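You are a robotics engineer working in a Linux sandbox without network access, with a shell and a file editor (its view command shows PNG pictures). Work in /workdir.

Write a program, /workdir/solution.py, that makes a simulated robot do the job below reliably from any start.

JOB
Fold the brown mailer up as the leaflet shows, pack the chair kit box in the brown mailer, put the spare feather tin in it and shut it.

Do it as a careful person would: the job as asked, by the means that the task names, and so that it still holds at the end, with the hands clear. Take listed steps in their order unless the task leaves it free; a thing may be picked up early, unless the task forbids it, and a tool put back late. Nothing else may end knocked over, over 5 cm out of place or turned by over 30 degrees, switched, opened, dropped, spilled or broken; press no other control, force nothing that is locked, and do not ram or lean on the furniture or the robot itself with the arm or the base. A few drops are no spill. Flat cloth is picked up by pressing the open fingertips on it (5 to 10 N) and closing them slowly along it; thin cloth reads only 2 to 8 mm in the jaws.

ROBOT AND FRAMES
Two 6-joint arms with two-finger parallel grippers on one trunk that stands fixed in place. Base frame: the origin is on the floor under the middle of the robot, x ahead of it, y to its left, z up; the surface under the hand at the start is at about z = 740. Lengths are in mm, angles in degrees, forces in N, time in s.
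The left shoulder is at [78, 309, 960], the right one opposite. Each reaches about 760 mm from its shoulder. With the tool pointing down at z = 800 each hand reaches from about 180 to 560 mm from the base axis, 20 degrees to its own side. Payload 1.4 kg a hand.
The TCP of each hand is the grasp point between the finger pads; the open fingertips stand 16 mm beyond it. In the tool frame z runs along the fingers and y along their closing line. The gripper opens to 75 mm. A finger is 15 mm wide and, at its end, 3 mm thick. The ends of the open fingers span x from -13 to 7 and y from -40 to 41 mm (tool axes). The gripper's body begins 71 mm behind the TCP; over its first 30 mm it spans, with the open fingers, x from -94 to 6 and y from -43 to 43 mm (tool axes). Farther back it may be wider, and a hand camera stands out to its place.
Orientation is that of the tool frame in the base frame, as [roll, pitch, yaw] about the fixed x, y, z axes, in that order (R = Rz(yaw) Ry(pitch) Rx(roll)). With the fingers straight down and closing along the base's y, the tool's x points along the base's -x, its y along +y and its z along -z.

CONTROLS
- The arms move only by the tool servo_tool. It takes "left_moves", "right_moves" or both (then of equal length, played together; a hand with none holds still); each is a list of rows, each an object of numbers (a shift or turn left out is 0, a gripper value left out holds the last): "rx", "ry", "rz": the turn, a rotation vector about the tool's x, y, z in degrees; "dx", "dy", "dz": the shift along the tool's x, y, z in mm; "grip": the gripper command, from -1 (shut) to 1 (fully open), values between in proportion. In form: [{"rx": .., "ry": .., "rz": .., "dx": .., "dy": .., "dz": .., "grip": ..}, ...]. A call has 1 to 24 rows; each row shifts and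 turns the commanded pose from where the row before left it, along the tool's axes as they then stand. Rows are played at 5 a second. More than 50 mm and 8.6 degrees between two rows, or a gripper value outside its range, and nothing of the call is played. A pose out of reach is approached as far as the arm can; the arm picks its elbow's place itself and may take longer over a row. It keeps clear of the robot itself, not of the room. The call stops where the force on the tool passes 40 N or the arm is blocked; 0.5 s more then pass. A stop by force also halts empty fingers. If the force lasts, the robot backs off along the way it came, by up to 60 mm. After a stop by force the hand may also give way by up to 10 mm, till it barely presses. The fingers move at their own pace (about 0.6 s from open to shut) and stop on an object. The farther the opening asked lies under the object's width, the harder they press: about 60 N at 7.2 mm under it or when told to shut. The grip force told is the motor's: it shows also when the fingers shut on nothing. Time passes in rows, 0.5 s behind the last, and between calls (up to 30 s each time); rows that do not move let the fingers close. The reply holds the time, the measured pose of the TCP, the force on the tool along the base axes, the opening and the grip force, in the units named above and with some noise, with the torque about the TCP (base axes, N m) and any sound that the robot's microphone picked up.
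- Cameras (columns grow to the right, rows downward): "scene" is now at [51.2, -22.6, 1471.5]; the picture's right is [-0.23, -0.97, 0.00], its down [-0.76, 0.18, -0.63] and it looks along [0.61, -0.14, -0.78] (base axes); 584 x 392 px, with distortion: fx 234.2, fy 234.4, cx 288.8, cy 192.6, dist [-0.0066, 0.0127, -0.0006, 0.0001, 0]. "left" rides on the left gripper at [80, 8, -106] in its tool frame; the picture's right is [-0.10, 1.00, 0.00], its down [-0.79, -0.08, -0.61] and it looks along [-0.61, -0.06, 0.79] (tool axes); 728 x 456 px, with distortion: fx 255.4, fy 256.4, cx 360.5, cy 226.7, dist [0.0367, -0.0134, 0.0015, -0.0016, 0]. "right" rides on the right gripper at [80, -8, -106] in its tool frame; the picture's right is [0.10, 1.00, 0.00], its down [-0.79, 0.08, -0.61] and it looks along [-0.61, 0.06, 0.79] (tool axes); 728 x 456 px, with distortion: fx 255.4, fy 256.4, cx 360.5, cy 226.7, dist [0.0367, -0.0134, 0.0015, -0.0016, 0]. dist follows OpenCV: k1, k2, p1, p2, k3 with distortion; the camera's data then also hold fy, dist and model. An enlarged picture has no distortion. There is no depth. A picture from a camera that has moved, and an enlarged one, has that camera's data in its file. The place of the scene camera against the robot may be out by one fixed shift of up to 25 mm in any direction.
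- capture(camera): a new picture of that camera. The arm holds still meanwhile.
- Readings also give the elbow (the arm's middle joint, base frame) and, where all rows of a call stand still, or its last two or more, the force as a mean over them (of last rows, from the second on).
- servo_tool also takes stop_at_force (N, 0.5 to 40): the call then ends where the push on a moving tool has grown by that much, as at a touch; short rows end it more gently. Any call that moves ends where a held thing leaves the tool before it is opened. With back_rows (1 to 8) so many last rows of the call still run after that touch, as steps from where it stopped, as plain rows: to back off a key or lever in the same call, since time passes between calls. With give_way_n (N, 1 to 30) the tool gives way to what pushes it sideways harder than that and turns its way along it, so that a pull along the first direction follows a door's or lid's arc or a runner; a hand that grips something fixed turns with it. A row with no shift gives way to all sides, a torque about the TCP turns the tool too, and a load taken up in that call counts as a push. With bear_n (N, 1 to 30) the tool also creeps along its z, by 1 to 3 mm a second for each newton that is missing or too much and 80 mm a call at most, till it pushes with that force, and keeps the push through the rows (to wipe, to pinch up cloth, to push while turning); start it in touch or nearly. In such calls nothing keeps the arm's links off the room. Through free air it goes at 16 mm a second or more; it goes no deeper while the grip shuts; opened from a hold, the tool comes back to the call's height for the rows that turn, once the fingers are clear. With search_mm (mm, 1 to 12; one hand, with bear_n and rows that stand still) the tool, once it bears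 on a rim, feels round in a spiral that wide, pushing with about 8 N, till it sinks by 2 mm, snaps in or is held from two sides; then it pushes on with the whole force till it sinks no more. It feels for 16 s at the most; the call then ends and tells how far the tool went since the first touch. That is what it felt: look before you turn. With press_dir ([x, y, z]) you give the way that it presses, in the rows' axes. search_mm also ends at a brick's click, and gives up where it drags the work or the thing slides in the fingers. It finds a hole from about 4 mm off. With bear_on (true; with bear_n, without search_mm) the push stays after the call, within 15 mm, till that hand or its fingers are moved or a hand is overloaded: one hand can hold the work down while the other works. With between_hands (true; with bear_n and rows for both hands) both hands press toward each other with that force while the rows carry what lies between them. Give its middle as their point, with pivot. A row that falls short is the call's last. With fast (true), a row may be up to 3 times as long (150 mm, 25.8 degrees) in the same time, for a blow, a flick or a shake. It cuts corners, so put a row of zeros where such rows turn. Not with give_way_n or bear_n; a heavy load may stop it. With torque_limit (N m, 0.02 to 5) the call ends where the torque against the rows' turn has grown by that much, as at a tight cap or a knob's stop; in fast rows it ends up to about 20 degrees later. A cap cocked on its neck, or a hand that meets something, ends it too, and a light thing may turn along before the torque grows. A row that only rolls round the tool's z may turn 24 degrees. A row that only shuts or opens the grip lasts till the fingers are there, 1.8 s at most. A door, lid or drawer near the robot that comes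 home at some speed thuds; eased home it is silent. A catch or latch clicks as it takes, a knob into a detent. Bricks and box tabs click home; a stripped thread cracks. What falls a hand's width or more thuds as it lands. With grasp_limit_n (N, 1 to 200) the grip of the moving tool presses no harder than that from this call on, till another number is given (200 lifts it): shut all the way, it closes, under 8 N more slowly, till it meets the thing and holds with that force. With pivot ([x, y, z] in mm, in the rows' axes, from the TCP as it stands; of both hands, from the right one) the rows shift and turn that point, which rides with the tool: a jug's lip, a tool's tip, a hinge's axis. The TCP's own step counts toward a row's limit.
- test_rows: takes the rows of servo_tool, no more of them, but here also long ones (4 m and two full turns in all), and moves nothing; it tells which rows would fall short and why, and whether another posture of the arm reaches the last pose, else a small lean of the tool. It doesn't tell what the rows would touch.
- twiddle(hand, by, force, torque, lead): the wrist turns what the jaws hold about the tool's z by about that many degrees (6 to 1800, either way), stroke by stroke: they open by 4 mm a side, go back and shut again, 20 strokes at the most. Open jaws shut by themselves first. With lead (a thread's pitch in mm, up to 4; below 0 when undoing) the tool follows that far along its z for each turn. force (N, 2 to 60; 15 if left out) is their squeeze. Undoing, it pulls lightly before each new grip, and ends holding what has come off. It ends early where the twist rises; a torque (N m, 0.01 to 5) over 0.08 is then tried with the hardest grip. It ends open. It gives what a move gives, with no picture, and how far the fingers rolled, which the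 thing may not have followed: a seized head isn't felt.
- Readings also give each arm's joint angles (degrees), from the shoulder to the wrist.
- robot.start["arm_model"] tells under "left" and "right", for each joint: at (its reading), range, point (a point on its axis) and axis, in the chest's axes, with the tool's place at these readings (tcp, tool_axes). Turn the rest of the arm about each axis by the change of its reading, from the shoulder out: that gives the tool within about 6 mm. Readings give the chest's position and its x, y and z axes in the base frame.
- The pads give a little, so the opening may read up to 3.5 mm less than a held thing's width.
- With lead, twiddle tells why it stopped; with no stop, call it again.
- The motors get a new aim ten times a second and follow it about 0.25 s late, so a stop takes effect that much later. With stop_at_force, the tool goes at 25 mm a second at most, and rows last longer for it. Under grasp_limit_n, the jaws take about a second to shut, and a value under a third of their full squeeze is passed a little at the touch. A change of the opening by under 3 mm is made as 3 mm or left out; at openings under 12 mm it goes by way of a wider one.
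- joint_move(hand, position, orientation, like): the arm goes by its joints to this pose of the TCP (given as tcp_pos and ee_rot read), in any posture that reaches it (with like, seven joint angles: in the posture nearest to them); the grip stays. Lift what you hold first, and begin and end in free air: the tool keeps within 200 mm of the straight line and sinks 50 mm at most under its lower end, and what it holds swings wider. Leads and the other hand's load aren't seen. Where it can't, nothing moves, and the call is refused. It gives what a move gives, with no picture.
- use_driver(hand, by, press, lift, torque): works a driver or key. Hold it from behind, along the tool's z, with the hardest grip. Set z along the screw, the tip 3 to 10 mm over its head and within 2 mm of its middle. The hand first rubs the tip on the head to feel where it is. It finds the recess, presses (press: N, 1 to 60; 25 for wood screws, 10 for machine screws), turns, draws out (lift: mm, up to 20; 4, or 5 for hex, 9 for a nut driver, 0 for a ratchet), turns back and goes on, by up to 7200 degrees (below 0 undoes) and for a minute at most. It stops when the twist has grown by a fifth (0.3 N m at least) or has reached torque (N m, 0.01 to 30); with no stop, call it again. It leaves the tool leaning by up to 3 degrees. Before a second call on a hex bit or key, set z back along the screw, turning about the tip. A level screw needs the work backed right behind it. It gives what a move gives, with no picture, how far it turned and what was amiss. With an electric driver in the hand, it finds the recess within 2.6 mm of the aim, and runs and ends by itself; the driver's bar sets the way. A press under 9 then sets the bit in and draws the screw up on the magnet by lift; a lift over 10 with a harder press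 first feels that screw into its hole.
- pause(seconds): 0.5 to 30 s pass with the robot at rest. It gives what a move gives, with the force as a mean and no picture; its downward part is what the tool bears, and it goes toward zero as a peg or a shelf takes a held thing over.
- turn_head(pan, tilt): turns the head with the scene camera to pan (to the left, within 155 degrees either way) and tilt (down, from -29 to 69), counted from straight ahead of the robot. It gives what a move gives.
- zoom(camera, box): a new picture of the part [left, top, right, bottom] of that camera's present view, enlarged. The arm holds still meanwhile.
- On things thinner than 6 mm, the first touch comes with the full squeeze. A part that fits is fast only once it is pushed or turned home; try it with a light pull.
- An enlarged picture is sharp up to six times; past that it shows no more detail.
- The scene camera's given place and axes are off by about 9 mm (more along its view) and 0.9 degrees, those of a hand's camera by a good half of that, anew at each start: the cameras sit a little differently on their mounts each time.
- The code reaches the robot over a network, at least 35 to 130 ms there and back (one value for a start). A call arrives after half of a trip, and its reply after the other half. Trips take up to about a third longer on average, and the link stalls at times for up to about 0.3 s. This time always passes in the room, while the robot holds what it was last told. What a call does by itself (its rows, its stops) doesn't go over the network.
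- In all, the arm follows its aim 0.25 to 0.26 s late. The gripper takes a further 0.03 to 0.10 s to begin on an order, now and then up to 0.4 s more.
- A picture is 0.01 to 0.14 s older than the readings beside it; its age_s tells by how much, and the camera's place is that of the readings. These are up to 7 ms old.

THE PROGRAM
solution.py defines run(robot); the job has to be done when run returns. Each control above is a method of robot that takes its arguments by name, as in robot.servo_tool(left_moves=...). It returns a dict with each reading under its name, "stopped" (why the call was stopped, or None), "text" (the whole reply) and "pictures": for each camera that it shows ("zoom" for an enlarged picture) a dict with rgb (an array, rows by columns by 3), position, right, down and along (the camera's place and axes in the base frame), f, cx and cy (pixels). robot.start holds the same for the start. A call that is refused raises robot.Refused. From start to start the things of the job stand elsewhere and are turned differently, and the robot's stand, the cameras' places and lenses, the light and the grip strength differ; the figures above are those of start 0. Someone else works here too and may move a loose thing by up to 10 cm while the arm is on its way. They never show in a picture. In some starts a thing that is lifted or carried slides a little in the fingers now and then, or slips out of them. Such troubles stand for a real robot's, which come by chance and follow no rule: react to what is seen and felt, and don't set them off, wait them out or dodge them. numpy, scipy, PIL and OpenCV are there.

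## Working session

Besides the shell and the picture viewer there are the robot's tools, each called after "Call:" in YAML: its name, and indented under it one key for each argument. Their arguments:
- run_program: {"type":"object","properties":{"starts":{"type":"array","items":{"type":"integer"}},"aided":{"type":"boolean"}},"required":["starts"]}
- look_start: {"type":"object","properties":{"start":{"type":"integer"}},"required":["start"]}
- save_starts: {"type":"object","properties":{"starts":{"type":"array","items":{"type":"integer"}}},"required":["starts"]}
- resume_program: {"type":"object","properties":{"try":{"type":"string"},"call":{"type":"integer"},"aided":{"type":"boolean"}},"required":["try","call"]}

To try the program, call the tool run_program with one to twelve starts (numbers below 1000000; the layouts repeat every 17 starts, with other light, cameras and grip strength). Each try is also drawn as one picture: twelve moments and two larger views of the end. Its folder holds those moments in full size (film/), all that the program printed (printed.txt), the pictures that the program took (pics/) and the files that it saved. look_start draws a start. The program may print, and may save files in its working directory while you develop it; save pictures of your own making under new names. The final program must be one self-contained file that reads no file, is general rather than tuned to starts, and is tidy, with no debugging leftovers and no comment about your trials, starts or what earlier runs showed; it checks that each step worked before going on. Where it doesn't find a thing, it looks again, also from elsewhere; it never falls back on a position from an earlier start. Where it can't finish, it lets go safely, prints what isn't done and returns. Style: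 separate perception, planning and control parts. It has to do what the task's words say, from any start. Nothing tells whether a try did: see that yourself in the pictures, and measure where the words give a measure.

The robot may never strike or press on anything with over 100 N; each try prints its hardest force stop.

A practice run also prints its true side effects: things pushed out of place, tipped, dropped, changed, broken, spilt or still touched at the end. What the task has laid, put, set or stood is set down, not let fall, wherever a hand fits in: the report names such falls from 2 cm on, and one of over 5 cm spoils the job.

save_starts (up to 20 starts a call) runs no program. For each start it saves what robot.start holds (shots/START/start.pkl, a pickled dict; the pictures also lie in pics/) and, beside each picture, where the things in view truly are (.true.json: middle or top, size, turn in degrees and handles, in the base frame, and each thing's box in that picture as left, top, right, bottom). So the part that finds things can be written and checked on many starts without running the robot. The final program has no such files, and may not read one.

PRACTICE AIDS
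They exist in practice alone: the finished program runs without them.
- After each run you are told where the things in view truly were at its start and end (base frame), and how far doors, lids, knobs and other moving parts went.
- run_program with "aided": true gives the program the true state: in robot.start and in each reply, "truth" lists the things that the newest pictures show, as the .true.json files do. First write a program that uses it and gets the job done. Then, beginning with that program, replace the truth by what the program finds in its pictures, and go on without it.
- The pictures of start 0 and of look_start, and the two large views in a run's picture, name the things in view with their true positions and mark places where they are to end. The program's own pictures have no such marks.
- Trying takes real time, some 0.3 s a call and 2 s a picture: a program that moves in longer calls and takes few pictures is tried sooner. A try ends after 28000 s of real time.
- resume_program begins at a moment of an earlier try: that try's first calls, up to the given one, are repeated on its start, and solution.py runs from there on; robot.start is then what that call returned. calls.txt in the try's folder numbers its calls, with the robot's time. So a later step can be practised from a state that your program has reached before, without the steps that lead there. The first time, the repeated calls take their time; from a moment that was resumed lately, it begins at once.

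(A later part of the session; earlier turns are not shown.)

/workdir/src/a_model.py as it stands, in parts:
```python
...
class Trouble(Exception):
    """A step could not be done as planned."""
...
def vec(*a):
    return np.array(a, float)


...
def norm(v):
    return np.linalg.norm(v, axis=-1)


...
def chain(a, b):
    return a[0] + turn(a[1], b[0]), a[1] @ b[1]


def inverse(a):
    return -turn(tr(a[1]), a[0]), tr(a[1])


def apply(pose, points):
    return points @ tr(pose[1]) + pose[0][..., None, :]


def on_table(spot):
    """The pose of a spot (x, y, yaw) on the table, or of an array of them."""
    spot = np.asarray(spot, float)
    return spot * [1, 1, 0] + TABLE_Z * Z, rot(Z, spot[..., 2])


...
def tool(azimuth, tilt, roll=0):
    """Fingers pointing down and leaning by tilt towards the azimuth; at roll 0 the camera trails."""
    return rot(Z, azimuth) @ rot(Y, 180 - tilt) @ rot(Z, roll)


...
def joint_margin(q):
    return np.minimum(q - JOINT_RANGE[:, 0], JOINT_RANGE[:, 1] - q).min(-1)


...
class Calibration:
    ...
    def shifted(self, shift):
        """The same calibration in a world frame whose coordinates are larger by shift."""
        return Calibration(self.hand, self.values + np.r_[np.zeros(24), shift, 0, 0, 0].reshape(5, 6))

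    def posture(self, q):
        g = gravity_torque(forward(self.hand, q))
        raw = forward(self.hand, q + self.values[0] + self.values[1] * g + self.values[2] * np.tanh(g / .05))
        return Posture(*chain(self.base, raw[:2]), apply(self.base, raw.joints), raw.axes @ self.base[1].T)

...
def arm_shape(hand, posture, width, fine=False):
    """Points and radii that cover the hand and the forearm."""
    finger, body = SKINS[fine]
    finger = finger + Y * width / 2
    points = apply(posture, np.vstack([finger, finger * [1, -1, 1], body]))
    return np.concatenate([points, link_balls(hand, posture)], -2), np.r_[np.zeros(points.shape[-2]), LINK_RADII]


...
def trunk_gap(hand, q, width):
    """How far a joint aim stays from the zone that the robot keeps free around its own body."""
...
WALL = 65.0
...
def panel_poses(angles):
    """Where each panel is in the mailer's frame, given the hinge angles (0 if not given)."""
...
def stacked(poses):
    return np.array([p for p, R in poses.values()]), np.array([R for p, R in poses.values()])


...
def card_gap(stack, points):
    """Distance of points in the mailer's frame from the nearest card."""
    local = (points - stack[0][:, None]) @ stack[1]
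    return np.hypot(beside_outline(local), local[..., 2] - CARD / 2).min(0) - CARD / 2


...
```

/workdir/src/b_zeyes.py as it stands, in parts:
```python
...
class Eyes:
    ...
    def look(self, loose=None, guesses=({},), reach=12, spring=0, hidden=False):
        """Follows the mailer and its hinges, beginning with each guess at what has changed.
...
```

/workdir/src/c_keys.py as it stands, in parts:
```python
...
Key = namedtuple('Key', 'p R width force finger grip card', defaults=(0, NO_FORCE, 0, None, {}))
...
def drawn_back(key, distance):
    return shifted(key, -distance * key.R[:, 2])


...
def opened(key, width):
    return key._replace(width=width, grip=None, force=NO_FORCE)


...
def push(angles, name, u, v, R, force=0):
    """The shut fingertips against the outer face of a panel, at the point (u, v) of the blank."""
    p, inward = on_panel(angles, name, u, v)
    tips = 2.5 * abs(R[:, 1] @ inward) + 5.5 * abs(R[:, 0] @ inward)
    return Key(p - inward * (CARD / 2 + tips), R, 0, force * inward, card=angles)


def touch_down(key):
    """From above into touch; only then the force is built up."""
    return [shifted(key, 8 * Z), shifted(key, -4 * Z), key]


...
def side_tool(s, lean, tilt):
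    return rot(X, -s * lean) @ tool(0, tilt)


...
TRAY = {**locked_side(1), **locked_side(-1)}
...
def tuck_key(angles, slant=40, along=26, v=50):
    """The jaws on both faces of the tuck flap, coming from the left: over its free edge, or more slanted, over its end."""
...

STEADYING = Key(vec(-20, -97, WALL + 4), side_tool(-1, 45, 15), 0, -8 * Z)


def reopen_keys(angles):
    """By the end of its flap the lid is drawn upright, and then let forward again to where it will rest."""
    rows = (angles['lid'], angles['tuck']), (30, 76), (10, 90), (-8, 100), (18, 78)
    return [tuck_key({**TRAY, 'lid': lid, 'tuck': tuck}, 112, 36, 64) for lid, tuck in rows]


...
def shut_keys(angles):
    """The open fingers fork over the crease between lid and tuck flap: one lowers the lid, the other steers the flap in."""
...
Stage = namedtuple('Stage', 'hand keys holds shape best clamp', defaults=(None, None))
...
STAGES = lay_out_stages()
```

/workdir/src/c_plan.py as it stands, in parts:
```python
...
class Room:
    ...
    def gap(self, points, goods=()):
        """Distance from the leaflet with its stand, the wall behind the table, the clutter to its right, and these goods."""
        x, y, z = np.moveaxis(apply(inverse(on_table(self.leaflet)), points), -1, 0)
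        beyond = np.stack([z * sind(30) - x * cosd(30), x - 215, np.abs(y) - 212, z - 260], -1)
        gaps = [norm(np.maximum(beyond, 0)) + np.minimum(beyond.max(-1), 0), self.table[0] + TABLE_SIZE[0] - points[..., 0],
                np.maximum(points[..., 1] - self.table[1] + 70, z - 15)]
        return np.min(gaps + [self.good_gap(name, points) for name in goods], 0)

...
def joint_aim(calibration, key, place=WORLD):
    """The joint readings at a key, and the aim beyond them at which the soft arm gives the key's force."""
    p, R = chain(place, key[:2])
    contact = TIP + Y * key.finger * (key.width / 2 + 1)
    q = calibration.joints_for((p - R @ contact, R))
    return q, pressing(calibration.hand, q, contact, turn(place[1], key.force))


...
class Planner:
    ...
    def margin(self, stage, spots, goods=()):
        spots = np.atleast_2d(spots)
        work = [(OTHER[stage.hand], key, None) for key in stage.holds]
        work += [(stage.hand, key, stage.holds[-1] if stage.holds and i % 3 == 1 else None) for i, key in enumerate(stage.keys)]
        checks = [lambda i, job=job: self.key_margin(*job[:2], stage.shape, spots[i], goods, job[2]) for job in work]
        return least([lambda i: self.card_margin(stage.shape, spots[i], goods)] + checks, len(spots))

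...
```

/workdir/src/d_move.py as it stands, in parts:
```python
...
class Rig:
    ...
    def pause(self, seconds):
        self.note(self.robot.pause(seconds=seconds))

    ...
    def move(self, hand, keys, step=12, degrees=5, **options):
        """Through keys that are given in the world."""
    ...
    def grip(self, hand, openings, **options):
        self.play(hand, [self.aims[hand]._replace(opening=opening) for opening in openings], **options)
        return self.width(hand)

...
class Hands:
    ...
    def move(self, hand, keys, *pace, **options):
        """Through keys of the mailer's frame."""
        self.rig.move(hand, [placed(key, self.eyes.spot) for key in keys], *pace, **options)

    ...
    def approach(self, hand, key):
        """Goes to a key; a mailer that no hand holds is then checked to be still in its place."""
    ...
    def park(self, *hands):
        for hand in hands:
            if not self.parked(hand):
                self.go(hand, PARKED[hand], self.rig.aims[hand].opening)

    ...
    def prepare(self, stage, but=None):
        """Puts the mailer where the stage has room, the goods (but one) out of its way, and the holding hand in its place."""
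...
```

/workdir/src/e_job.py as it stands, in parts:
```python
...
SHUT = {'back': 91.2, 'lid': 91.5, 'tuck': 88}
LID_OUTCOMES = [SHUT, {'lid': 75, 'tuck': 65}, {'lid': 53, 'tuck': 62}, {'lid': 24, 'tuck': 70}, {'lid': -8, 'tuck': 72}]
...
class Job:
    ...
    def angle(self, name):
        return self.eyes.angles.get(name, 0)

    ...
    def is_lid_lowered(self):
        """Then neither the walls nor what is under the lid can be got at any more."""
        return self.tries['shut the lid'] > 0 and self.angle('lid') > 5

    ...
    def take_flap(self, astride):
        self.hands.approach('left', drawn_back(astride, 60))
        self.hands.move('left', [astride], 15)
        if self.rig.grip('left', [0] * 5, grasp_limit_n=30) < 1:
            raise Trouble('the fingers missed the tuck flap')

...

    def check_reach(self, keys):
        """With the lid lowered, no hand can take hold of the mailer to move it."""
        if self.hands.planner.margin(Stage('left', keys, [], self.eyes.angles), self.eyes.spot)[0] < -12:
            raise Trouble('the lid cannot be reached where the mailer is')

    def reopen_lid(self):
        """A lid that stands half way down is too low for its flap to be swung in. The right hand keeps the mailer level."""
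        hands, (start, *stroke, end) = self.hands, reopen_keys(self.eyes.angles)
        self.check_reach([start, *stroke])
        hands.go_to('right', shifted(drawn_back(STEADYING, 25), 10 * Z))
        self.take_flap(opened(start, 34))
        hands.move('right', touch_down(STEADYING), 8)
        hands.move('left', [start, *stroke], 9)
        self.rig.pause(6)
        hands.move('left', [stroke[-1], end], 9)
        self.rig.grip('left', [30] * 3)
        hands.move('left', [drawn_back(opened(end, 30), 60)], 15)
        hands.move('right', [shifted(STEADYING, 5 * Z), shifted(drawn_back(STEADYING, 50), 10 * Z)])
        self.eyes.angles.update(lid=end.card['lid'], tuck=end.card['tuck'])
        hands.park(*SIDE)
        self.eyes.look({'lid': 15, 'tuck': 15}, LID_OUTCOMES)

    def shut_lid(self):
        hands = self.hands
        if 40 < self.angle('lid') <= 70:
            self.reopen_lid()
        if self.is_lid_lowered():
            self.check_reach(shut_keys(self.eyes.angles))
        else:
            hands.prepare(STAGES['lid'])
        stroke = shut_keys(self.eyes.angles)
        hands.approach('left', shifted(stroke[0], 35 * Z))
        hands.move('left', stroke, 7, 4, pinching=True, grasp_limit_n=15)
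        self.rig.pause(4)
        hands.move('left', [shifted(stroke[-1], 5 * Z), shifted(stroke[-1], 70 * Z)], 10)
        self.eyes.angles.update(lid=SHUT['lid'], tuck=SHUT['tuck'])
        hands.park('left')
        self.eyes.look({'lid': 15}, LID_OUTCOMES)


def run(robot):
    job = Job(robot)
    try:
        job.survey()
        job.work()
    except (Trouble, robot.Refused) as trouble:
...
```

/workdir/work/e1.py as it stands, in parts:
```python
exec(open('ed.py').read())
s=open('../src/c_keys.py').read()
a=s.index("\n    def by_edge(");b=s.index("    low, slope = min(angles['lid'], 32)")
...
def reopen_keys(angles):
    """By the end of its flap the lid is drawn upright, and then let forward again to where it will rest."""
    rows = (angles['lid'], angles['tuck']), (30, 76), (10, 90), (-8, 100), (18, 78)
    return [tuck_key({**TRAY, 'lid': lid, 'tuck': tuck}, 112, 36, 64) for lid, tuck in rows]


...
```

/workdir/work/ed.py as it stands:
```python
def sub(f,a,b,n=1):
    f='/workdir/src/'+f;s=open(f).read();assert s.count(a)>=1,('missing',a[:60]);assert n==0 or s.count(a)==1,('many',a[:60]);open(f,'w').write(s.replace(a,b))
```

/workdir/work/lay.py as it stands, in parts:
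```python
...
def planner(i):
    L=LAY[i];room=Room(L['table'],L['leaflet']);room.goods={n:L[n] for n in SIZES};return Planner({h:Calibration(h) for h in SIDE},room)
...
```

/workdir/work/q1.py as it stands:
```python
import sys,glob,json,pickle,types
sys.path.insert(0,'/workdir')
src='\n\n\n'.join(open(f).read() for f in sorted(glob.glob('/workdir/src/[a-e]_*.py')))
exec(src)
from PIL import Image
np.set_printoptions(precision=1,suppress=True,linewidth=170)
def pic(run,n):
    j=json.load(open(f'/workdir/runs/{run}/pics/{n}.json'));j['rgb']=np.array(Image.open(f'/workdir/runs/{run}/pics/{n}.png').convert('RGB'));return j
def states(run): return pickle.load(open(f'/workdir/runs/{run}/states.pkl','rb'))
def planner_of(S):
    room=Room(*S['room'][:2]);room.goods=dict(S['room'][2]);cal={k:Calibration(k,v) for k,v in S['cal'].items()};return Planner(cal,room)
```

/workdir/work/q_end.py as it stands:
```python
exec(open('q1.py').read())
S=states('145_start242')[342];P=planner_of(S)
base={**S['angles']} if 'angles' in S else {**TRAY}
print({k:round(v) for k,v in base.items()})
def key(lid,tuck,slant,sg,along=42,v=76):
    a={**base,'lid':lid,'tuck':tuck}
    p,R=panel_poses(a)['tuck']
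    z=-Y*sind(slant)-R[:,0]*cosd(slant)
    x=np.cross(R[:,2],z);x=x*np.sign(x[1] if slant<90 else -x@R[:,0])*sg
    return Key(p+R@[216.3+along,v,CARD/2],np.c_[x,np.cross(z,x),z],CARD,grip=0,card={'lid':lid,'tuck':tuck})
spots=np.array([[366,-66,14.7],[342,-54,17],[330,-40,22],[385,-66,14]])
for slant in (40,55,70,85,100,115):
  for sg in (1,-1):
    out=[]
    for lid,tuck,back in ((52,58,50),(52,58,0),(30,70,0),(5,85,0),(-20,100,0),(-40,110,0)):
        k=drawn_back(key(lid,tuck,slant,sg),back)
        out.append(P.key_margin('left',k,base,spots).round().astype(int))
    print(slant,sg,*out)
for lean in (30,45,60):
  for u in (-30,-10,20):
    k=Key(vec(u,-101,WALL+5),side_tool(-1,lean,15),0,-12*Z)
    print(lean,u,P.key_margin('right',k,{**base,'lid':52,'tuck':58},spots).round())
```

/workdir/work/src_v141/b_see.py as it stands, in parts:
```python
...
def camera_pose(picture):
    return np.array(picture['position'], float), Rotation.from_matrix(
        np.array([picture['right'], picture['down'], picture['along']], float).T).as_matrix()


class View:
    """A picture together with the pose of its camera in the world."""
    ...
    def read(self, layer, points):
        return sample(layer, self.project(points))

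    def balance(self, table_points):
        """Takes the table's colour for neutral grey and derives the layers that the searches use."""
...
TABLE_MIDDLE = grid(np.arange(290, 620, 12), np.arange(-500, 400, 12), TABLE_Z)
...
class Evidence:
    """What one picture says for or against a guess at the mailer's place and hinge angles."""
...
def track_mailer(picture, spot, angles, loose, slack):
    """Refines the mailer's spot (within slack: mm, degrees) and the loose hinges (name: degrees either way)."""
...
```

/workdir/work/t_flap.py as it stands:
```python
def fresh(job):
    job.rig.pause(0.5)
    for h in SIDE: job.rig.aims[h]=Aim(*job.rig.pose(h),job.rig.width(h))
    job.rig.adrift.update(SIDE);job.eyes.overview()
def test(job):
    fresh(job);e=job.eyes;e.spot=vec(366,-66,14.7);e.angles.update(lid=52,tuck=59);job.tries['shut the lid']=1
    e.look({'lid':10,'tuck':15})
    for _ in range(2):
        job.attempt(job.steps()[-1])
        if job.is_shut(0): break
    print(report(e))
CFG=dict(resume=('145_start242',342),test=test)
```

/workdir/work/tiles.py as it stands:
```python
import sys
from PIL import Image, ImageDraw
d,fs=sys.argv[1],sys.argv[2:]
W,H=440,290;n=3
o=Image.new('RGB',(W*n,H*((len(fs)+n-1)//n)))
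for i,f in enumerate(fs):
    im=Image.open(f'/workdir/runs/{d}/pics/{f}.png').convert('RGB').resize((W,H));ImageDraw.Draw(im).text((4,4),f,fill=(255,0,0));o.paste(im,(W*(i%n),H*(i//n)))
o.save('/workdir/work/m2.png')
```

View /workdir/work/m2.png

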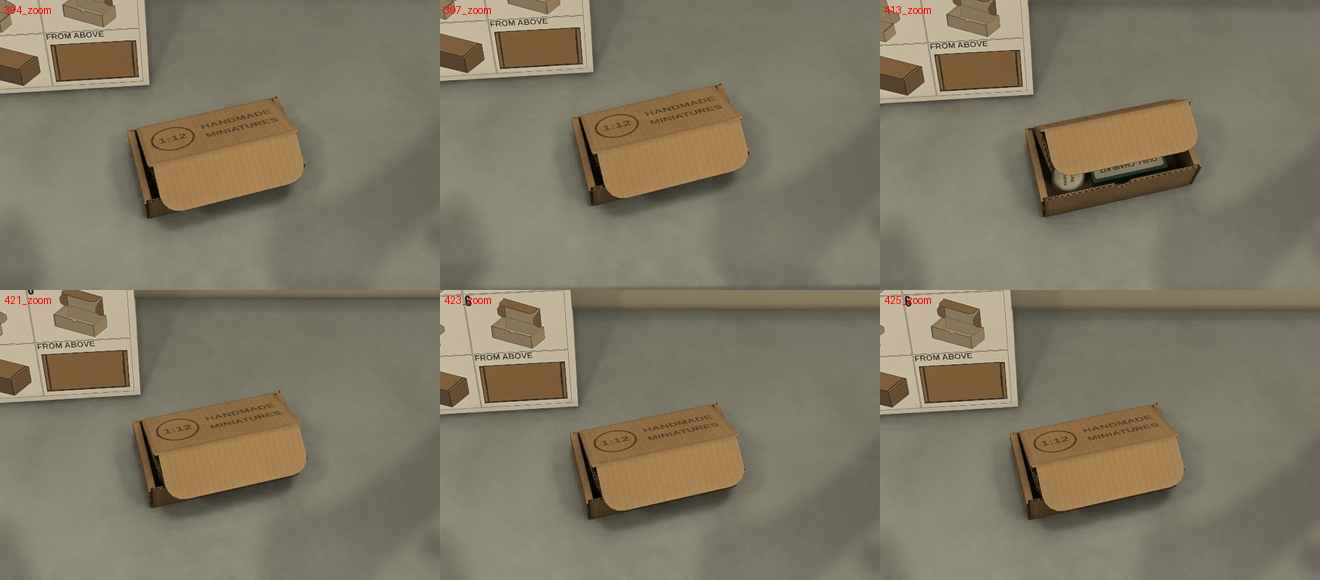

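```bash
cd /workdir/work; grep -n "def arm_shape" -A22 ../src/a_model.py; cat > q_stop.py <<'E'
exec(open('q_end.py').read().split('for slant in')[0])
spots=np.array([[366,-66,14.7],[342,-54,17],[335,-45,21],[385,-70,14]]);place=on_table(spots)
L=reopen_keys({'lid':54,'tuck':58})+shut_keys({'lid':25,'tuck':72})+[shifted(shut_keys({'lid':25,'tuck':72})[0],35*Z)]
cl,cr=P.calibrations['left'],P.calibrations['right']
LS=[arm_shape('left',cl.posture(joint_aim(cl,k,place)[0]),k.width) for k in L[::2]+L[3:4]]
res=[]
for az,tilt,roll,v,h in product(range(100,181,15),(30,45,60,70),range(-150,181,30),(-25,0,20),(48,)):
    k=push({'back':90},'back',51.5+h,v,tool(az,tilt,roll))
    q,aim=joint_aim(cr,k,place)
    jm=np.minimum(joint_margin(q),trunk_gap('right',q,0)).min()
    if jm<6: continue
    pts,r=arm_shape('right',cr.posture(q),0)
    loc=apply(inverse(place),pts)[0];far=norm(loc-k.p)>35
    card=min((card_gap(stacked(panel_poses({**base,'lid':l,'tuck':t})),loc[far])-r[far]).min() for l,t in ((-12,100),(30,76)))
    room=(P.room.gap(pts)-r).min();tab=(loc[far,2]-r[far]).min()
    hands=min((norm(pts[:,:,None]-a[:,None])-r[:,None]-b).min() for a,b in LS)
    res.append((min(jm,card+8,room-10,tab,hands-10),az,tilt,roll,v,jm,card,room,tab,hands))
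for x in sorted(res,reverse=True)[:25]: print(np.round(x))
E
python q_stop.py
```

```text
281:def arm_shape(hand, posture, width, fine=False):
282-    """Points and radii that cover the hand and the forearm."""
283-    finger, body = SKINS[fine]
284-    finger = finger + Y * width / 2
285-    points = apply(posture, np.vstack([finger, finger * [1, -1, 1], body]))
286-    return np.concatenate([points, link_balls(hand, posture)], -2), np.r_[np.zeros(points.shape[-2]), LINK_RADII]
287-
288-
289-def plate_gap(points):
290-    return box_gap(points - [0, 0, 824], [162, 431, 32])
291-
292-
293-def trunk_gap(hand, q, width):
294-    """How far a joint aim stays from the zone that the robot keeps free around its own body."""
295-    points, radii = arm_shape(hand, forward(hand, q), width)
296-    points, radii = points[..., :-8, :], np.maximum(radii[:-8] - 6, 0)
297-    column = np.hypot(np.hypot(points[..., 0] - 35, np.abs(points[..., 1]) - 300),
298-                      np.maximum(np.abs(points[..., 2] - 921) - 71, 0)) - 80
299-    return (np.minimum(plate_gap(points), column) - radii).min(-1) - 4
300-
301-
302-# ---------------------------------------------------------------- the mailer
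303-
{'front': 90, 'back': 89, 'lid': -22, ('back ear', 1): 90, ('back ear', -1): 90, 'tuck': 68, ('front ear', 1): 90, ('wing', 1): 101, ('front ear', -1): 90, ('wing', -1): 101, ('outer', -1): 90, ('top', -1): 90, ('inner', -1): 90, ('outer', 1): 90, ('top', 1): 90, ('inner', 1): 90}
[  8. 100.  45. 150. -25.  28.   0.  56.  30.  35.]
[  8. 100.  60. 120. -25.  12.   0.  39.  17.  78.]
[  8. 100.  45.  90. -25.  24.  -0.  46.  64.  60.]
[  7. 100.  60. 120.   0.  18.  -1.  43.  17.  58.]
[  7. 100.  60.  60.  20.  26.  -1.  57.  54.  40.]
[   7.  100.   45. -150.  -25.   18.   -1.   97.   30.   41.]
[  7. 100.  45. 120. -25.  25.  -1.  45.  47.  48.]
[  7. 100.  60.  60.   0.  21.  -1.  52.  54.  57.]
[  7. 100.  70.  60.  20.  14.  -1.  53.  29.  54.]
[  7. 100.  70.  90.  20.  11.  -1.  45.  37.  58.]
[  7. 100.  60.  60. -25.  15.  -1.  47.  54.  79.]
[   7.  115.   45. -150.  -25.   13.   -1.   66.   30.   44.]
[  7. 100.  60.  90. -25.  12.  -1.  37.  53.  78.]
[  7. 100.  60.  90.   0.  18.  -1.  42.  53.  60.]
[  6. 100.  70.  60.   0.   6.  -1.  50.  29.  71.]
[   6.  130.   30. -150.  -25.   10.   -2.   58.   60.   26.]
[  6. 100.  45.  60. -25.  27.  -2.  58.  72.  52.]
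[  6. 100.  60.  90.  20.  23.  -2.  47.  53.  47.]
[  6. 115.  45. 180. -25.   7.  -0.  45.  29.  16.]
[  5. 115.  30. 120. -25.  13.  -3.  42.  63.  35.]
[  5. 115.  30. 150. -25.  16.  -0.  45.  60.  15.]
[  4. 115.  30. 120.   0.  14.  -3.  45.  63.  14.]
[  4. 100.  30.  90. -25.  30.  -4.  63.  69.  34.]
[  4. 100.  30. 120. -25.  30.  -4.  59.  63.  15.]
[  3. 100.  45. 180. -25.  33.  -1.  76.  29.  13.]
```

```bash
cd /workdir/work; grep -n "def track_mailer" -B45 -A40 ../src/b_see.py | sed -n 1,130p; sed -n 14,56p ../src/b_zeyes.py; sed -n 105,147p ../src/z_dev.py
```

```text
286-        """The rim samples in the mailer's frame for a batch of guesses, and how each should look."""
287-        panel, local, outward, crease = CARD_SAMPLES
288-        count = max([np.size(a) for a in angles.values()] + [1])
289-        poses = panel_poses({name: np.broadcast_to(angles.get(name, 0), count) for name in PANELS})
290-        p = np.stack([np.broadcast_to(pose[0], (count, 3)) for pose in poses.values()], 1).astype(np.float32)
291-        R = np.stack([np.broadcast_to(pose[1], (count, 3, 3)) for pose in poses.values()], 1).astype(np.float32)
292-        eye = apply(inverse(on_table(spot)), self.view.pose[0][None])[0].astype(np.float32)
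293-        points, out = p[:, panel] + turn(R[:, panel], np.float32(local)), turn(R[:, panel], np.float32(outward))
294-        face = R[..., 2][:, panel] * np.float32(np.sign(local[:, 2:] - CARD / 2))
295-        face_seen, cut_seen = ((eye - points) * face).sum(-1) > 0, ((eye - points) * out).sum(-1) > 0
296-        bend = np.stack([np.broadcast_to(np.abs(angles.get(name, 0)), count) for name in PANELS], 1)[:, crease]
297-        weight = (face_seen | cut_seen) * np.where(crease < 0, 1, np.clip(bend / 40 - 0.4, 0, 1))
298-        own_eye = turn(tr(R), eye - p)[:, :, None]
299-        ray = (points[:, None] - p[:, :, None]) @ R - own_eye
300-        t = (CARD / 2 - own_eye[..., 2]) / (ray[..., 2] + 1e-6)
301-        miss = beside_outline(own_eye[..., :2] + t[..., None] * ray[..., :2])
302-        other = np.arange(len(PANELS))[:, None] != panel
303-        weight = weight * ~(other & (miss < 0.5) & (t > 0) & (t < 1)).any(1)
304-        backed = (other & (miss < 3.5) & (t > 0)).any(1) | (crease >= 0) & face_seen
305-        rim = face_seen != cut_seen
306-        return points, np.cross(face, out), np.where(face_seen[..., None], out, face), weight, rim, backed
307-
308-    def support(self, place, samples, blur):
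309-        """How well the picture bears out these samples with the mailer at that pose, and the most that it could."""
310-        points, tangent, away, weight, rim, backed = samples
311-        pixels, along, outward = (self.view.project(apply(place, points + d)) for d in (0, tangent, away))
312-        along = along - pixels
313-        length = norm(along) + 1e-6
314-        across = np.stack([-along[..., 1], along[..., 0]], -1) / length[..., None]
315-        across = across * np.sign(((outward - pixels) * across).sum(-1))[..., None]
316-        direction = np.round(np.arctan2(across[..., 1], across[..., 0]) * DIRECTIONS / np.pi).astype(int) % DIRECTIONS
317-        ridges, height = self.ridges[blur], len(self.clear)
318-        edge = sample(ridges.reshape(-1, ridges.shape[2]), pixels + direction[..., None] * [0, height])
319-        inside, outside = (pixels + k * (blur + 1.4) * across for k in (-1, 1))
320-        table_out = sample(self.table, outside)
321-        outline = table_out * sample(self.card, inside) - 0.6 * sample(self.stray_card, outside)
322-        score = np.where(rim, 1, 0.4) * (edge - 0.3) - sample(self.table, inside) \
323-            + np.where(rim & ~backed, outline, -0.5 * table_out * ~rim)
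324-        weight = weight * sample(self.clear, pixels) * np.minimum(length / np.median(length), 1)
325-        return np.nansum(score * weight, -1), np.nansum((np.where(rim, 0.7, 0.28) + (rim & ~backed)) * weight, -1)
326-
327-
328-Track = namedtuple('Track', 'score fit spot angles')
329-
330-
331:def track_mailer(picture, spot, angles, loose, slack):
332-    """Refines the mailer's spot (within slack: mm, degrees) and the loose hinges (name: degrees either way)."""
333-    first_spot, first, angles = spot, dict(angles), dict(angles)
334-
335-    def slide(reach, step, blur):
336-        spots = spot + mesh(*(np.arange(-np.ceil(r / s), np.ceil(r / s) + 1) * s for r, s in zip(reach, step)))
337-        samples = picture.rim(spot, angles)
338-        keep = np.flatnonzero(samples[3][0] > 0)[::min(1 + len(spots) // 700, 6)]
339-        samples = [a[0, keep] for a in samples]
340-        parts = np.array_split(spots, 1 + len(spots) // 500)
341-        score = np.concatenate([picture.support(on_table(part), samples, blur)[0] for part in parts])
342-        return spots[np.argmax(score - (((spots - first_spot) / [slack[0], slack[0], slack[1]]) ** 2).sum(1))]
343-
344-    def unlikelihood(guess):
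345-        return 3 * sum(((guess.get(name, 0) - first.get(name, 0)) / loose[name]) ** 2 for name in loose)
346-
347-    def swing(mix, offsets, blur):
348-        guesses = {name: angles.get(name, 0) + mix.get(name, 0) * offsets for name in PANELS}
349-        score = picture.support(on_table(spot), picture.rim(spot, guesses), blur)[0] - unlikelihood(guesses)
350-        best = np.argmax(np.where(np.minimum(guesses['front'], guesses['back']) < -3, -np.inf, score))
351-        angles.update({name: guesses[name][best] for name in mix})
352-
353-    mixes = [{name: 1} for name in PANELS if name in loose]
354-    mixes += [mix for mix in ({'back': 1, 'lid': -1.4}, {'back': 1, 'lid': -1}, {'lid': 1, 'tuck': -1}) if set(mix) <= set(loose)]
355-    coarse = np.clip(slack[0] / 12, 3, 11)
356-    spot = slide((slack[0], slack[0], slack[1]), (coarse, coarse, coarse / 2), 2.5)
357-    for blur, share in ((2.5, 1), (2.5, 0.5), (1.1, 0.8), (1.1, 0)):
358-        for mix in mixes:
359-            name = next(iter(mix))
360-            step = {'back': 0.4, 'lid': 0.5}.get(name, 1) * blur * len(mix)
361-            n = max(4, int(loose[name] * share / step))
362-            swing(mix, np.arange(-n, n + 1) * step, blur)
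363-        spot = slide(vec(2, 2, 1) * (blur - 0.3), vec(1, 1, 0.4) * (blur - 0.3), blur)
364-    (score,), (most,) = picture.support(on_table(spot), picture.rim(spot, angles), 1.1)
365-    return Track(score - unlikelihood(angles), score / (most + 20), spot, angles)
    def __init__(self, robot, rig):
        self.robot, self.rig = robot, rig
        self.mounts = {hand: chain(inverse(rig.pose(hand)), camera_pose(robot.start['pictures'][hand])) for hand in SIDE}
        self.fix, self.wide, self.room = WORLD, None, None
        self.spot, self.angles, self.packed, self.unseen = None, {}, {}, set()

    def scene_view(self, reply):
        picture, = reply['pictures'].values()
        return View(picture, chain(self.fix, camera_pose(picture))).balance(TABLE_MIDDLE)

    def overview(self):
        self.wide = self.scene_view(self.robot.capture(camera='scene'))
        return self.wide

    def close_up(self, points):
        pixels, size = self.wide.project(points.reshape(-1, 3)), vec(*self.wide.light.shape[::-1])
        half = size / 2 * np.clip((np.ptp(pixels, axis=0) / size).max() + 0.05, self.wide.picture['f'] / CLOSEST, 1)
        middle = np.clip((pixels.min(0) + pixels.max(0)) / 2, half, size - half)
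        return self.scene_view(self.robot.zoom(camera='scene', box=np.r_[middle - half, middle + half].tolist()))

    def hand_view(self, hand):
        """A hand camera's picture, and the joint readings that go with it."""
        picture = self.robot.capture(camera=hand)['pictures'][hand]
        q = solve(hand, chain(camera_pose(picture), inverse(self.mounts[hand])))
        return View(picture, self.rig.calibrations[hand].camera(q, self.mounts[hand])), q

    def survey(self, pan, tilt):
        """Finds the blank, corrects the scene camera's pose by it, and finds the rest of the room."""
        self.robot.turn_head(pan=pan, tilt=tilt)
        self.fix = WORLD
        spot, fit = spot_blank(self.overview())
        if fit < 0.3:
            raise Trouble('the blank was not found')
        view = self.close_up(apply(on_table(spot), card_points({})))
        seen = camera_from_blank(view, spot)[0]
        yaw = rvec(view.pose[1] @ seen[1].T)[2]
        gauge = (view.pose[0] - rot(Z, yaw) @ seen[0]) * [1, 1, 0], rot(Z, yaw)
        self.spot = vec(*chain(gauge, on_table(spot))[0][:2], spot[2] + yaw)
        self.fix = chain(chain(gauge, seen), inverse(view.pose))
        self.wide.pose = chain(self.fix, self.wide.pose)
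        leaflet, fit = spot_leaflet(self.wide)
        if fit < 1.2:
            raise Trouble('the leaflet was not found')
    DEV['carrying']=True
    try: _transfer(s,*a)
    finally: DEV['carrying']=False
Hands.transfer=transfer
def plain(job,index):
    e,h=job.eyes,job.hands
    return dict(index=index,cal={k:c.values if c.fitted else None for k,c in job.rig.calibrations.items()},aims={k:tuple(a) for k,a in job.rig.aims.items()},
      reading={k:v for k,v in job.rig.reading.items() if k not in('pictures','truth')},mounts=e.mounts,fix=e.fix,wide=(e.wide.picture,e.wide.pose),spot=e.spot,angles=dict(e.angles),
      room=(e.room.table,e.room.leaflet,dict(e.room.goods)),hold=h.hold and (tuple(h.hold.clamp),)+tuple(h.hold[1:]),packed=dict(e.packed),laid=set(job.laid),clicks=(job.rig.clicks,dict(job.clicks_before)),G=DEV['G'])
def restore(robot,S):
    job=Job.__new__(Job);real=robot.start;robot.start=dict(S['reading'],pictures={h:S['wide'][0] for h in SIDE});job.__init__(robot);e=job.eyes
    for k,v in S['cal'].items():
        if v is not None: job.rig.calibrations[k]=Calibration(k,v)
    job.rig.aims={k:Aim(*a) for k,a in S['aims'].items()};e.mounts,e.fix,e.spot,e.angles=S['mounts'],S['fix'],S['spot'],S['angles']
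    e.wide=View(*S['wide']).balance(TABLE_MIDDLE);e.room=Room(*S['room'][:2]);e.room.goods=S['room'][2];job.hands=Hands(job.rig,e)
    job.hands.hold=S['hold'] and Hold(Clamp(*S['hold'][0]),*S['hold'][1:]);e.packed=S['packed'];job.laid=S.get('laid',set());DEV['G']=S['G'];job.rig.clicks,job.clicks_before=S.get('clicks',(0,{s:-1 for s in (1,-1) if is_locked(e.angles,s)}));return job
def run(robot):
    robot=Spy(robot);index=0
    if CFG.get('resume'):
        name,call=CFG['resume'];S=pickle.load(open(glob.glob('/workdir/runs/%s*/states.pkl'%name)[0],'rb'))[call];DEV['n']=call;job=restore(robot,S);index=S['index']
    else:
        job=Job(robot);job.survey()
    DEV['eyes']=job.eyes;titles=[st.title for st in job.steps()];fails=0
    def save(i): DEV['states'][DEV['n']]=plain(job,i);pickle.dump(DEV['states'],open('states.pkl','wb'))
    def attempt(st):
        i=titles.index(st.title);save(i)
        if i>=CFG.get('until',99): raise SystemExit('until')
        def action():
            nonlocal fails
            say('STEP',i,st.title,'call',DEV['n'],'t=%s'%DEV.get('time'),'real %.0f'%(time.time()-DEV['t0']),job.eyes.packed or '');print(i,end=' ')
            try: st.action()
            except Trouble as e:
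                say('TROUBLE',DEV['n'],e,[f.name for f in traceback.extract_tb(e.__traceback__)][2:]);fails+=1
                if fails>CFG.get('fails',99): raise SystemExit('trouble %s'%e)
                raise
        Job.attempt(job,st._replace(action=action))
    job.attempt=attempt
    try:
        if CFG.get('test'): return CFG['test'](job)
        job.work();save(99);print('TODO' if job.todo() else 'DONE',[st.title for st in job.todo()[:1]])
    except (Trouble,SystemExit) as e: print('GAVE UP',e);say('GAVE UP',e)
    except Exception as e: say(traceback.format_exc()[-900:]);raise
    say('END',DEV['n'],DEV.get('time'),'real %.0f'%(time.time()-DEV['t0']),report(job.eyes))
```

```bash
cd /workdir/work; cat > q_ajar.py <<'E'
exec(open('q1.py').read())
S=states('145_start242')[342]
for n,spot in (('394_zoom',(366,-66,15)),('421_zoom',(394,-84,14))):
    p=pic('148_start242',n);view=View(p,chain(S['fix'],camera_pose(p))).balance(TABLE_MIDDLE)
    ev=Evidence(view,hiding=[],table_corner=S['room'][0])
    for g in ((91.5,88),(76,102),(70,110),(75,65),(62,70),(55,62),(45,62)):
        t=track_mailer(ev,vec(*spot),{**S['angles'],'lid':g[0],'tuck':g[1]},{'lid':8,'tuck':10},(8,3))
        print(n,g,round(t.score),round(t.fit,2),t.spot,t.angles['lid'],t.angles['tuck'])
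E
python q_ajar.py
```

```text
394_zoom (91.5, 88) 36 0.12 [366.  -67.6  15. ] 88.3 86.6
394_zoom (76, 102) 44 0.17 [366.  -67.4  15. ] 73.35 88.4
394_zoom (70, 110) 22 0.07 [366.8 -67.4  15. ] 70.3 107.2
394_zoom (75, 65) 52 0.25 [366.  -66.8  15. ] 58.2 72.5
394_zoom (62, 70) 77 0.31 [366.  -66.8  15. ] 55.75 64.7
394_zoom (55, 62) 85 0.33 [366. -66.  15.] 55.4 58.1
394_zoom (45, 62) 80 0.33 [366. -66.  15.] 55.4 58.1
421_zoom (91.5, 88) 30 0.09 [392.6 -84.   13.7] 89.8 87.7
421_zoom (76, 102) 39 0.15 [392.6 -84.   13.7] 72.25 88.4
421_zoom (70, 110) 17 0.05 [392.4 -84.   13.7] 67.4 107.5
421_zoom (75, 65) 40 0.18 [392.4 -83.2  13.7] 63.75 77.5
421_zoom (62, 70) 83 0.3 [391.8 -83.2  13.7] 55.05 60.0
421_zoom (55, 62) 88 0.3 [391.8 -83.2  13.8] 55.0 55.1
421_zoom (45, 62) 83 0.3 [391.8 -83.2  13.8] 55.0 55.1
```

```bash
cd /workdir/work; cat > e2.py <<'E'
exec(open('ed.py').read())
sub('c_keys.py','''STEADYING = Key(vec(-20, -97, WALL + 4), side_tool(-1, 45, 15), 0, -8 * Z)
''','''BACKSTOP = push({'back': 90}, 'back', 101.5, 5, tool(106, 58, 75), 1)
''')
s=open('../src/e_job.py').read()
a=s.index("    def check_reach(");b=s.index("\n\ndef run(robot)")
s=s[:a]+'''    def reopen_lid(self):
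        """A lid that stands half way down is too low for its flap to be swung in."""
        hands, (*stroke, end) = self.hands, reopen_keys(self.eyes.angles)
        self.take_flap(opened(stroke[0], 34))
        hands.move('left', stroke, 9)
        self.rig.pause(6)
        hands.move('left', [stroke[-1], end], 9)
        self.rig.grip('left', [30] * 3)
        hands.move('left', [drawn_back(opened(end, 30), 60)], 15)
        self.eyes.angles.update(lid=end.card['lid'], tuck=end.card['tuck'])
        hands.park('left')
        self.eyes.look({'lid': 15, 'tuck': 15})

    def lower_lid(self):
        hands, stroke = self.hands, shut_keys(self.eyes.angles)
        hands.approach('left', shifted(stroke[0], 35 * Z))
        hands.move('left', stroke, 7, 4, pinching=True, grasp_limit_n=15)
        self.rig.pause(4)
        hands.move('left', [shifted(stroke[-1], 5 * Z), shifted(stroke[-1], 70 * Z)], 10)
        self.eyes.angles.update(lid=SHUT['lid'], tuck=SHUT['tuck'])

    def lower_lid_again(self):
        """The mailer can no longer be gripped, so the right hand stands behind it to keep it from sliding."""
        hands, behind = self.hands, shifted(BACKSTOP, 25 * X)
        self.eyes.look({'lid': 10, 'tuck': 10}, [{}, *LID_OUTCOMES[2:]])
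        if hands.planner.margin(Stage('left', shut_keys(self.eyes.angles), [BACKSTOP], self.eyes.angles), self.eyes.spot)[0] < -12:
            raise Trouble('the lid cannot be reached where the mailer is')
        hands.approach('right', behind)
        hands.move('right', [behind, BACKSTOP], 6)
        if 40 < self.angle('lid') <= 70:
            self.reopen_lid()
        self.lower_lid()
        hands.move('right', [BACKSTOP, behind, drawn_back(behind, 60)], 15)

    def shut_lid(self):
        if self.is_lid_lowered():
            self.lower_lid_again()
        else:
            self.hands.prepare(STAGES['lid'])
            self.lower_lid()
        self.hands.park('left', 'right')
        self.eyes.look({'lid': 15}, LID_OUTCOMES)
'''+s[b:]
open('../src/e_job.py','w').write(s)
E
python e2.py; cd ..;  ./build.sh "$(sed 's/range(2)/range(1)/' work/t_flap.py)"
```

```text
(no output)
```

Call:
resume_program:
  try: "144_start242"
  call: 342
  aided: true

```text
start 242: the program ran to its end; ended at 880 s after 33 calls; force stops 0; side effects: none; picture: runs/149_start242/film.png
truly, at the start (base frame, mm): brown mailer middle [349.0, -184.0, 741.0], turned -112.0 degrees; chair kit box middle [295.0, 55.0, 751.0], turned 150.0 degrees; brown mailer inside top [353.0, -185.0, 743.0], turned -112.0 degrees; spare feather tin middle [256.0, 201.0, 749.0], turned 142.0 degrees; brown mailer front wall middle [272.0, -153.0, 741.0], turned to 0.0 degrees (shut 90.0, open 0.0); brown mailer left front ear middle [318.0, -39.0, 741.0], turned to -0.0 degrees (shut 90.0, open 0.0); brown mailer right front ear middle [227.0, -267.0, 741.0], turned to -0.0 degrees (shut 90.0, open 0.0); brown mailer right outer wall middle [299.0, -310.0, 741.0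], turned to -0.0 degrees (shut 90.0, open 0.0); brown mailer back wall middle [428.0, -215.0, 741.0], turned to -0.0 degrees (shut 90.0, open 0.0); brown mailer left outer wall middle [400.0, -57.0, 741.0], turned to -0.0 degrees (shut 90.0, open 0.0); brown mailer left wall top middle [413.0, -24.0, 741.0], turned to -0.0 degrees (shut 90.0, open 0.0); brown mailer right wall top middle [286.0, -343.0, 741.0], turned to -0.0 degrees (shut 90.0, open 0.0); brown mailer left inner wall middle [426.0, 8.0, 741.0], turned to -0.0 degrees (shut 90.0, open 0.0); brown mailer right back ear middle [381.0, -328.0, 741.0], turned to 0.0 degrees (shut 90.0, open 0.0); brown mailer left back ear middle [471.0, -100.0, 741.0], turned to 0.0 degrees (shut 90.0, open 0.0); brown mailer right inner wall middle [273.0, -376.0, 741.0], turned to -0.0 degrees (shut 90.0, open 0.0)
truly, at the end (base frame, mm): brown mailer middle [361.0, -94.0, 741.0], turned -79.0 degrees; brown mailer right wall top middle [379.0, -193.0, 807.0], turned to 89.7 degrees (shut 90.0, open 0.0); brown mailer right outer wall middle [380.0, -196.0, 774.0], turned to 89.6 degrees (shut 90.0, open 0.0); brown mailer tuck flap middle [304.0, -105.0, 854.0], turned to 58.4 degrees (shut 90.0, open 0.0)
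truly, parts that move: brown mailer front wall turns from 90 (shut) to 0 (open) degrees: 0 at the start, 0 to 91.2 on the way, 90.9 at the end; brown mailer left front ear turns from 90 (shut) to 0 (open) degrees: -0 at the start, -0 to 89.5 on the way, 89.5 at the end; brown mailer right front ear turns from 90 (shut) to 0 (open) degrees: -0 at the start, -0 to -0 on the way, -0 at the end; brown mailer right outer wall turns from 90 (shut) to 0 (open) degrees: -0 at the start, -0 to 89.6 on the way, 89.6 at the end; brown mailer back wall turns from 90 (shut) to 0 (open) degrees: -0 at the start, -0 to 91.2 on the way, 91.1 at the end; brown mailer left outer wall turns from 90 (shut) to 0 (open) degrees: -0 at the start, -0 to 89.6 on the way, 89.6 at the end; brown mailer left wall top turns from 90 (shut) to 0 (open) degrees: -0 at the start, -0 to 92.8 on the way, 92.5 at the end; brown mailer right wall top turns from 90 (shut) to 0 (open) degrees: -0 at the start, -0 to 90 on the way, 89.7 at the end
15 [ 359. -100.   11.] e[-2.9 -2.2 -0.9] fr90? ba89? li55? tu62(58) lfe90? lbe90? lo90? lt90? li90? lw101? rfe90? rbe90? ro90 rt90 ri90? rw101?
```

```bash
cd /workdir; R=$(ls -dt runs/*start242 | head -1); echo $R; cat $R/dev.txt | cut -c1-200 | tail -50; python work/tiles.py $(basename $R) $(ls $R/pics | grep zoom.png | sed 's/.png//' | tail -6 | tr '\n' ' ')
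```

```text
runs/149_start242
 look 345 0.32:82 [366 -66 15] e[-0.5 -1.2 -0 ] fr90? ba89? li55? tu58? lfe90? lbe90? lo90? lt90? li90? lw101? rfe90? rbe90? ro90? rt90 ri90? rw101?
STEP 15 shut the lid call 345 t=803.0 real 2 {'kit': array([-3.5, -25.7, -90.8]), 'tin': array([-3.5, 53.3, -34.1])}
 look 346 0.31:80/0.31:80/-0.04:-14/-0.00:-39 [366 -66 15] e[-0.5 -1.2 0.3] fr90? ba89? li55? tu58? lfe90? lbe90? lo90? lt90? li90? lw101? rfe90? rbe90? ro90? rt90 ri90? rw101?
 anchor 347 right [0.2 -0.1 0.1] None
  348 approach r 8 tip [-8 -260 210] lead [-0 1 -1] 0.3 F [-8 3 -3] w 0.0
  349 approach r 9 tip [92 -23 59] lead [-4 -2 3] 1.9 F [-2 1 -0] w 0.0
  350 approach r 2 tip [115 7 42] lead [-31 -2 10] 10.4 F [-12 4 -1] w 0.0
 anchor 351 right [30.5 8.4 -14.7] None
  352 lower_lid_again r 12 tip [56 5 51] lead [-0 -0 -1] 0.5 F [9 -2 -2] w 0.0
 anchor 353 left [0.3 0.4 0.1] None
  354 approach l 17 tip [-37 121 122] lead [-3 -1 -2] 0.3 F [-1 -0 -2] w 34.5
  355 take_flap l 3 tip [-62 66 113] lead [0 -2 -1] 0.6 F [-0 2 2] w 34.5
  356 take_flap l 5 tip [-61 64 113] lead [-1 -0 -2] 0.6 F [1 -1 0] w 2.0
  357 reopen_lid l 15 tip [25 66 164] lead [8 -2 0] 1.8 F [-3 0 -1] w 2.0
  359 reopen_lid l 7 tip [-13 66 155] lead [1 -2 4] 0.8 F [-1 -1 -6] w 2.0
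  360 reopen_lid l 3 tip [-14 66 157] lead [1 -2 2] 0.8 F [1 0 -0] w 30.0
  361 reopen_lid l 3 tip [10 120 158] lead [0 0 3] 0.4 F [-1 -1 -3] w 30.0
  362 park l 19 tip [1 623 248] lead [-0 -0 0] 0.4 F [0 -1 -2] w 30.0
 look 365 -0.25:-65/-0.10:-27/0.33:75 [364 -89 10] e[-0.6 -0 -0.6] fr90 ba89 li44 tu66(72) lfe90 lbe90? lo90 lt90(93) li90(87) lw101 rfe90? rbe90? ro90 rt90 ri90? rw101?
  366 approach l 20 tip [-25 3 174] lead [-1 -3 -2] 0.2 F [1 -0 1] w 52.0
  368 lower_lid l 42 tip [-48 8 64] lead [-33 45 -63] 12.8 F [-4 8 20] w 75.0
  370 lower_lid l 13 tip [-55 4 128] lead [-3 -4 4] 0.9 F [-1 2 -2] w 75.0
  371 lower_lid_again r 11 tip [120 -43 9] lead [-15 -1 11] 5.3 F [-10 3 -1] w 0.0
  372 park l 20 tip [-44 641 248] lead [-3 2 1] 0.2 F [2 1 1] w 75.0
  373 park r 6 tip [13 -242 21] lead [-2 2 1] 0.7 F [-2 2 2] w 0.0
  374 park r 10 tip [-217 -394 242] lead [3 -1 1] 0.4 F [2 -4 2] w 0.0
 look 375 0.22:56/0.36:88/0.37:93/0.30:74/-0.18:-61 [359 -100 11] e[-2.9 -2.2 -0.9] fr90? ba89? li55? tu62(58) lfe90? lbe90? lo90? lt90? li90? lw101? rfe90? rbe90? ro90 rt90 ri90? rw101?
```

View /workdir/work/m2.png

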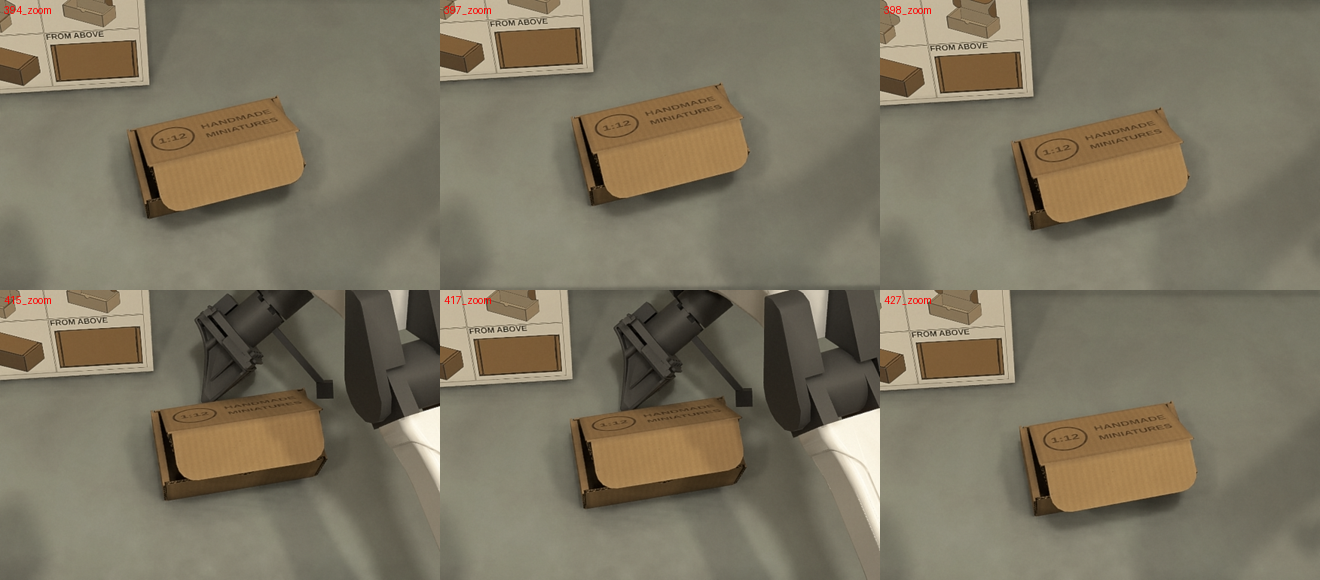

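```bash
cd /workdir/work; cat > e3.py <<'E'
exec(open('ed.py').read())
sub('c_keys.py','''BACKSTOP = push({'back': 90}, 'back', 101.5, 5, tool(106, 58, 75), 1)
''','''STEADYING = Key(vec(-15, -99, WALL + 5), side_tool(-1, 35, 15), 0, -10 * Z)
''')
sub('c_keys.py','''(30, 76), (10, 90), (-8, 100), (18, 78)
    return [tuck_key({**TRAY, 'lid': lid, 'tuck': tuck}, 112, 36, 64) for lid, tuck in rows]''','''(30, 74), (10, 86), (-18, 100), (15, 76)
    return [tuck_key({**TRAY, 'lid': lid, 'tuck': tuck}, 107, 41, 66) for lid, tuck in rows]''')
sub('e_job.py','opened(stroke[0], 34)','opened(stroke[0], 24)')
sub('e_job.py','''[30] * 3)
        hands.move('left', [drawn_back(opened(end, 30), 60)], 15)''','''[20] * 3)
        hands.move('left', [drawn_back(opened(end, 20), 60)], 15)''')
sub('e_job.py','''so the right hand stands behind it to keep it from sliding."""
        hands, behind = self.hands, shifted(BACKSTOP, 25 * X)''','''so the right hand presses on its wall to keep it from sliding or tipping."""
        hands, above = self.hands, shifted(drawn_back(STEADYING, 30), 10 * Z)''')
sub('e_job.py','[BACKSTOP], self.eyes.angles)','[STEADYING], self.eyes.angles)')
sub('e_job.py','''        hands.approach('right', behind)
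        hands.move('right', [behind, BACKSTOP], 6)''','''        hands.approach('right', above)
        hands.move('right', [above, *touch_down(STEADYING)], 6)''')
sub('e_job.py','''hands.move('right', [BACKSTOP, behind, drawn_back(behind, 60)], 15)''','''hands.move('right', [shifted(STEADYING, 4 * Z), above, drawn_back(above, 40)], 10)''')
E
python e3.py; cd ..;  ./build.sh "$(sed 's/range(2)/range(1)/' work/t_flap.py)"
```

```text
(no output)
```

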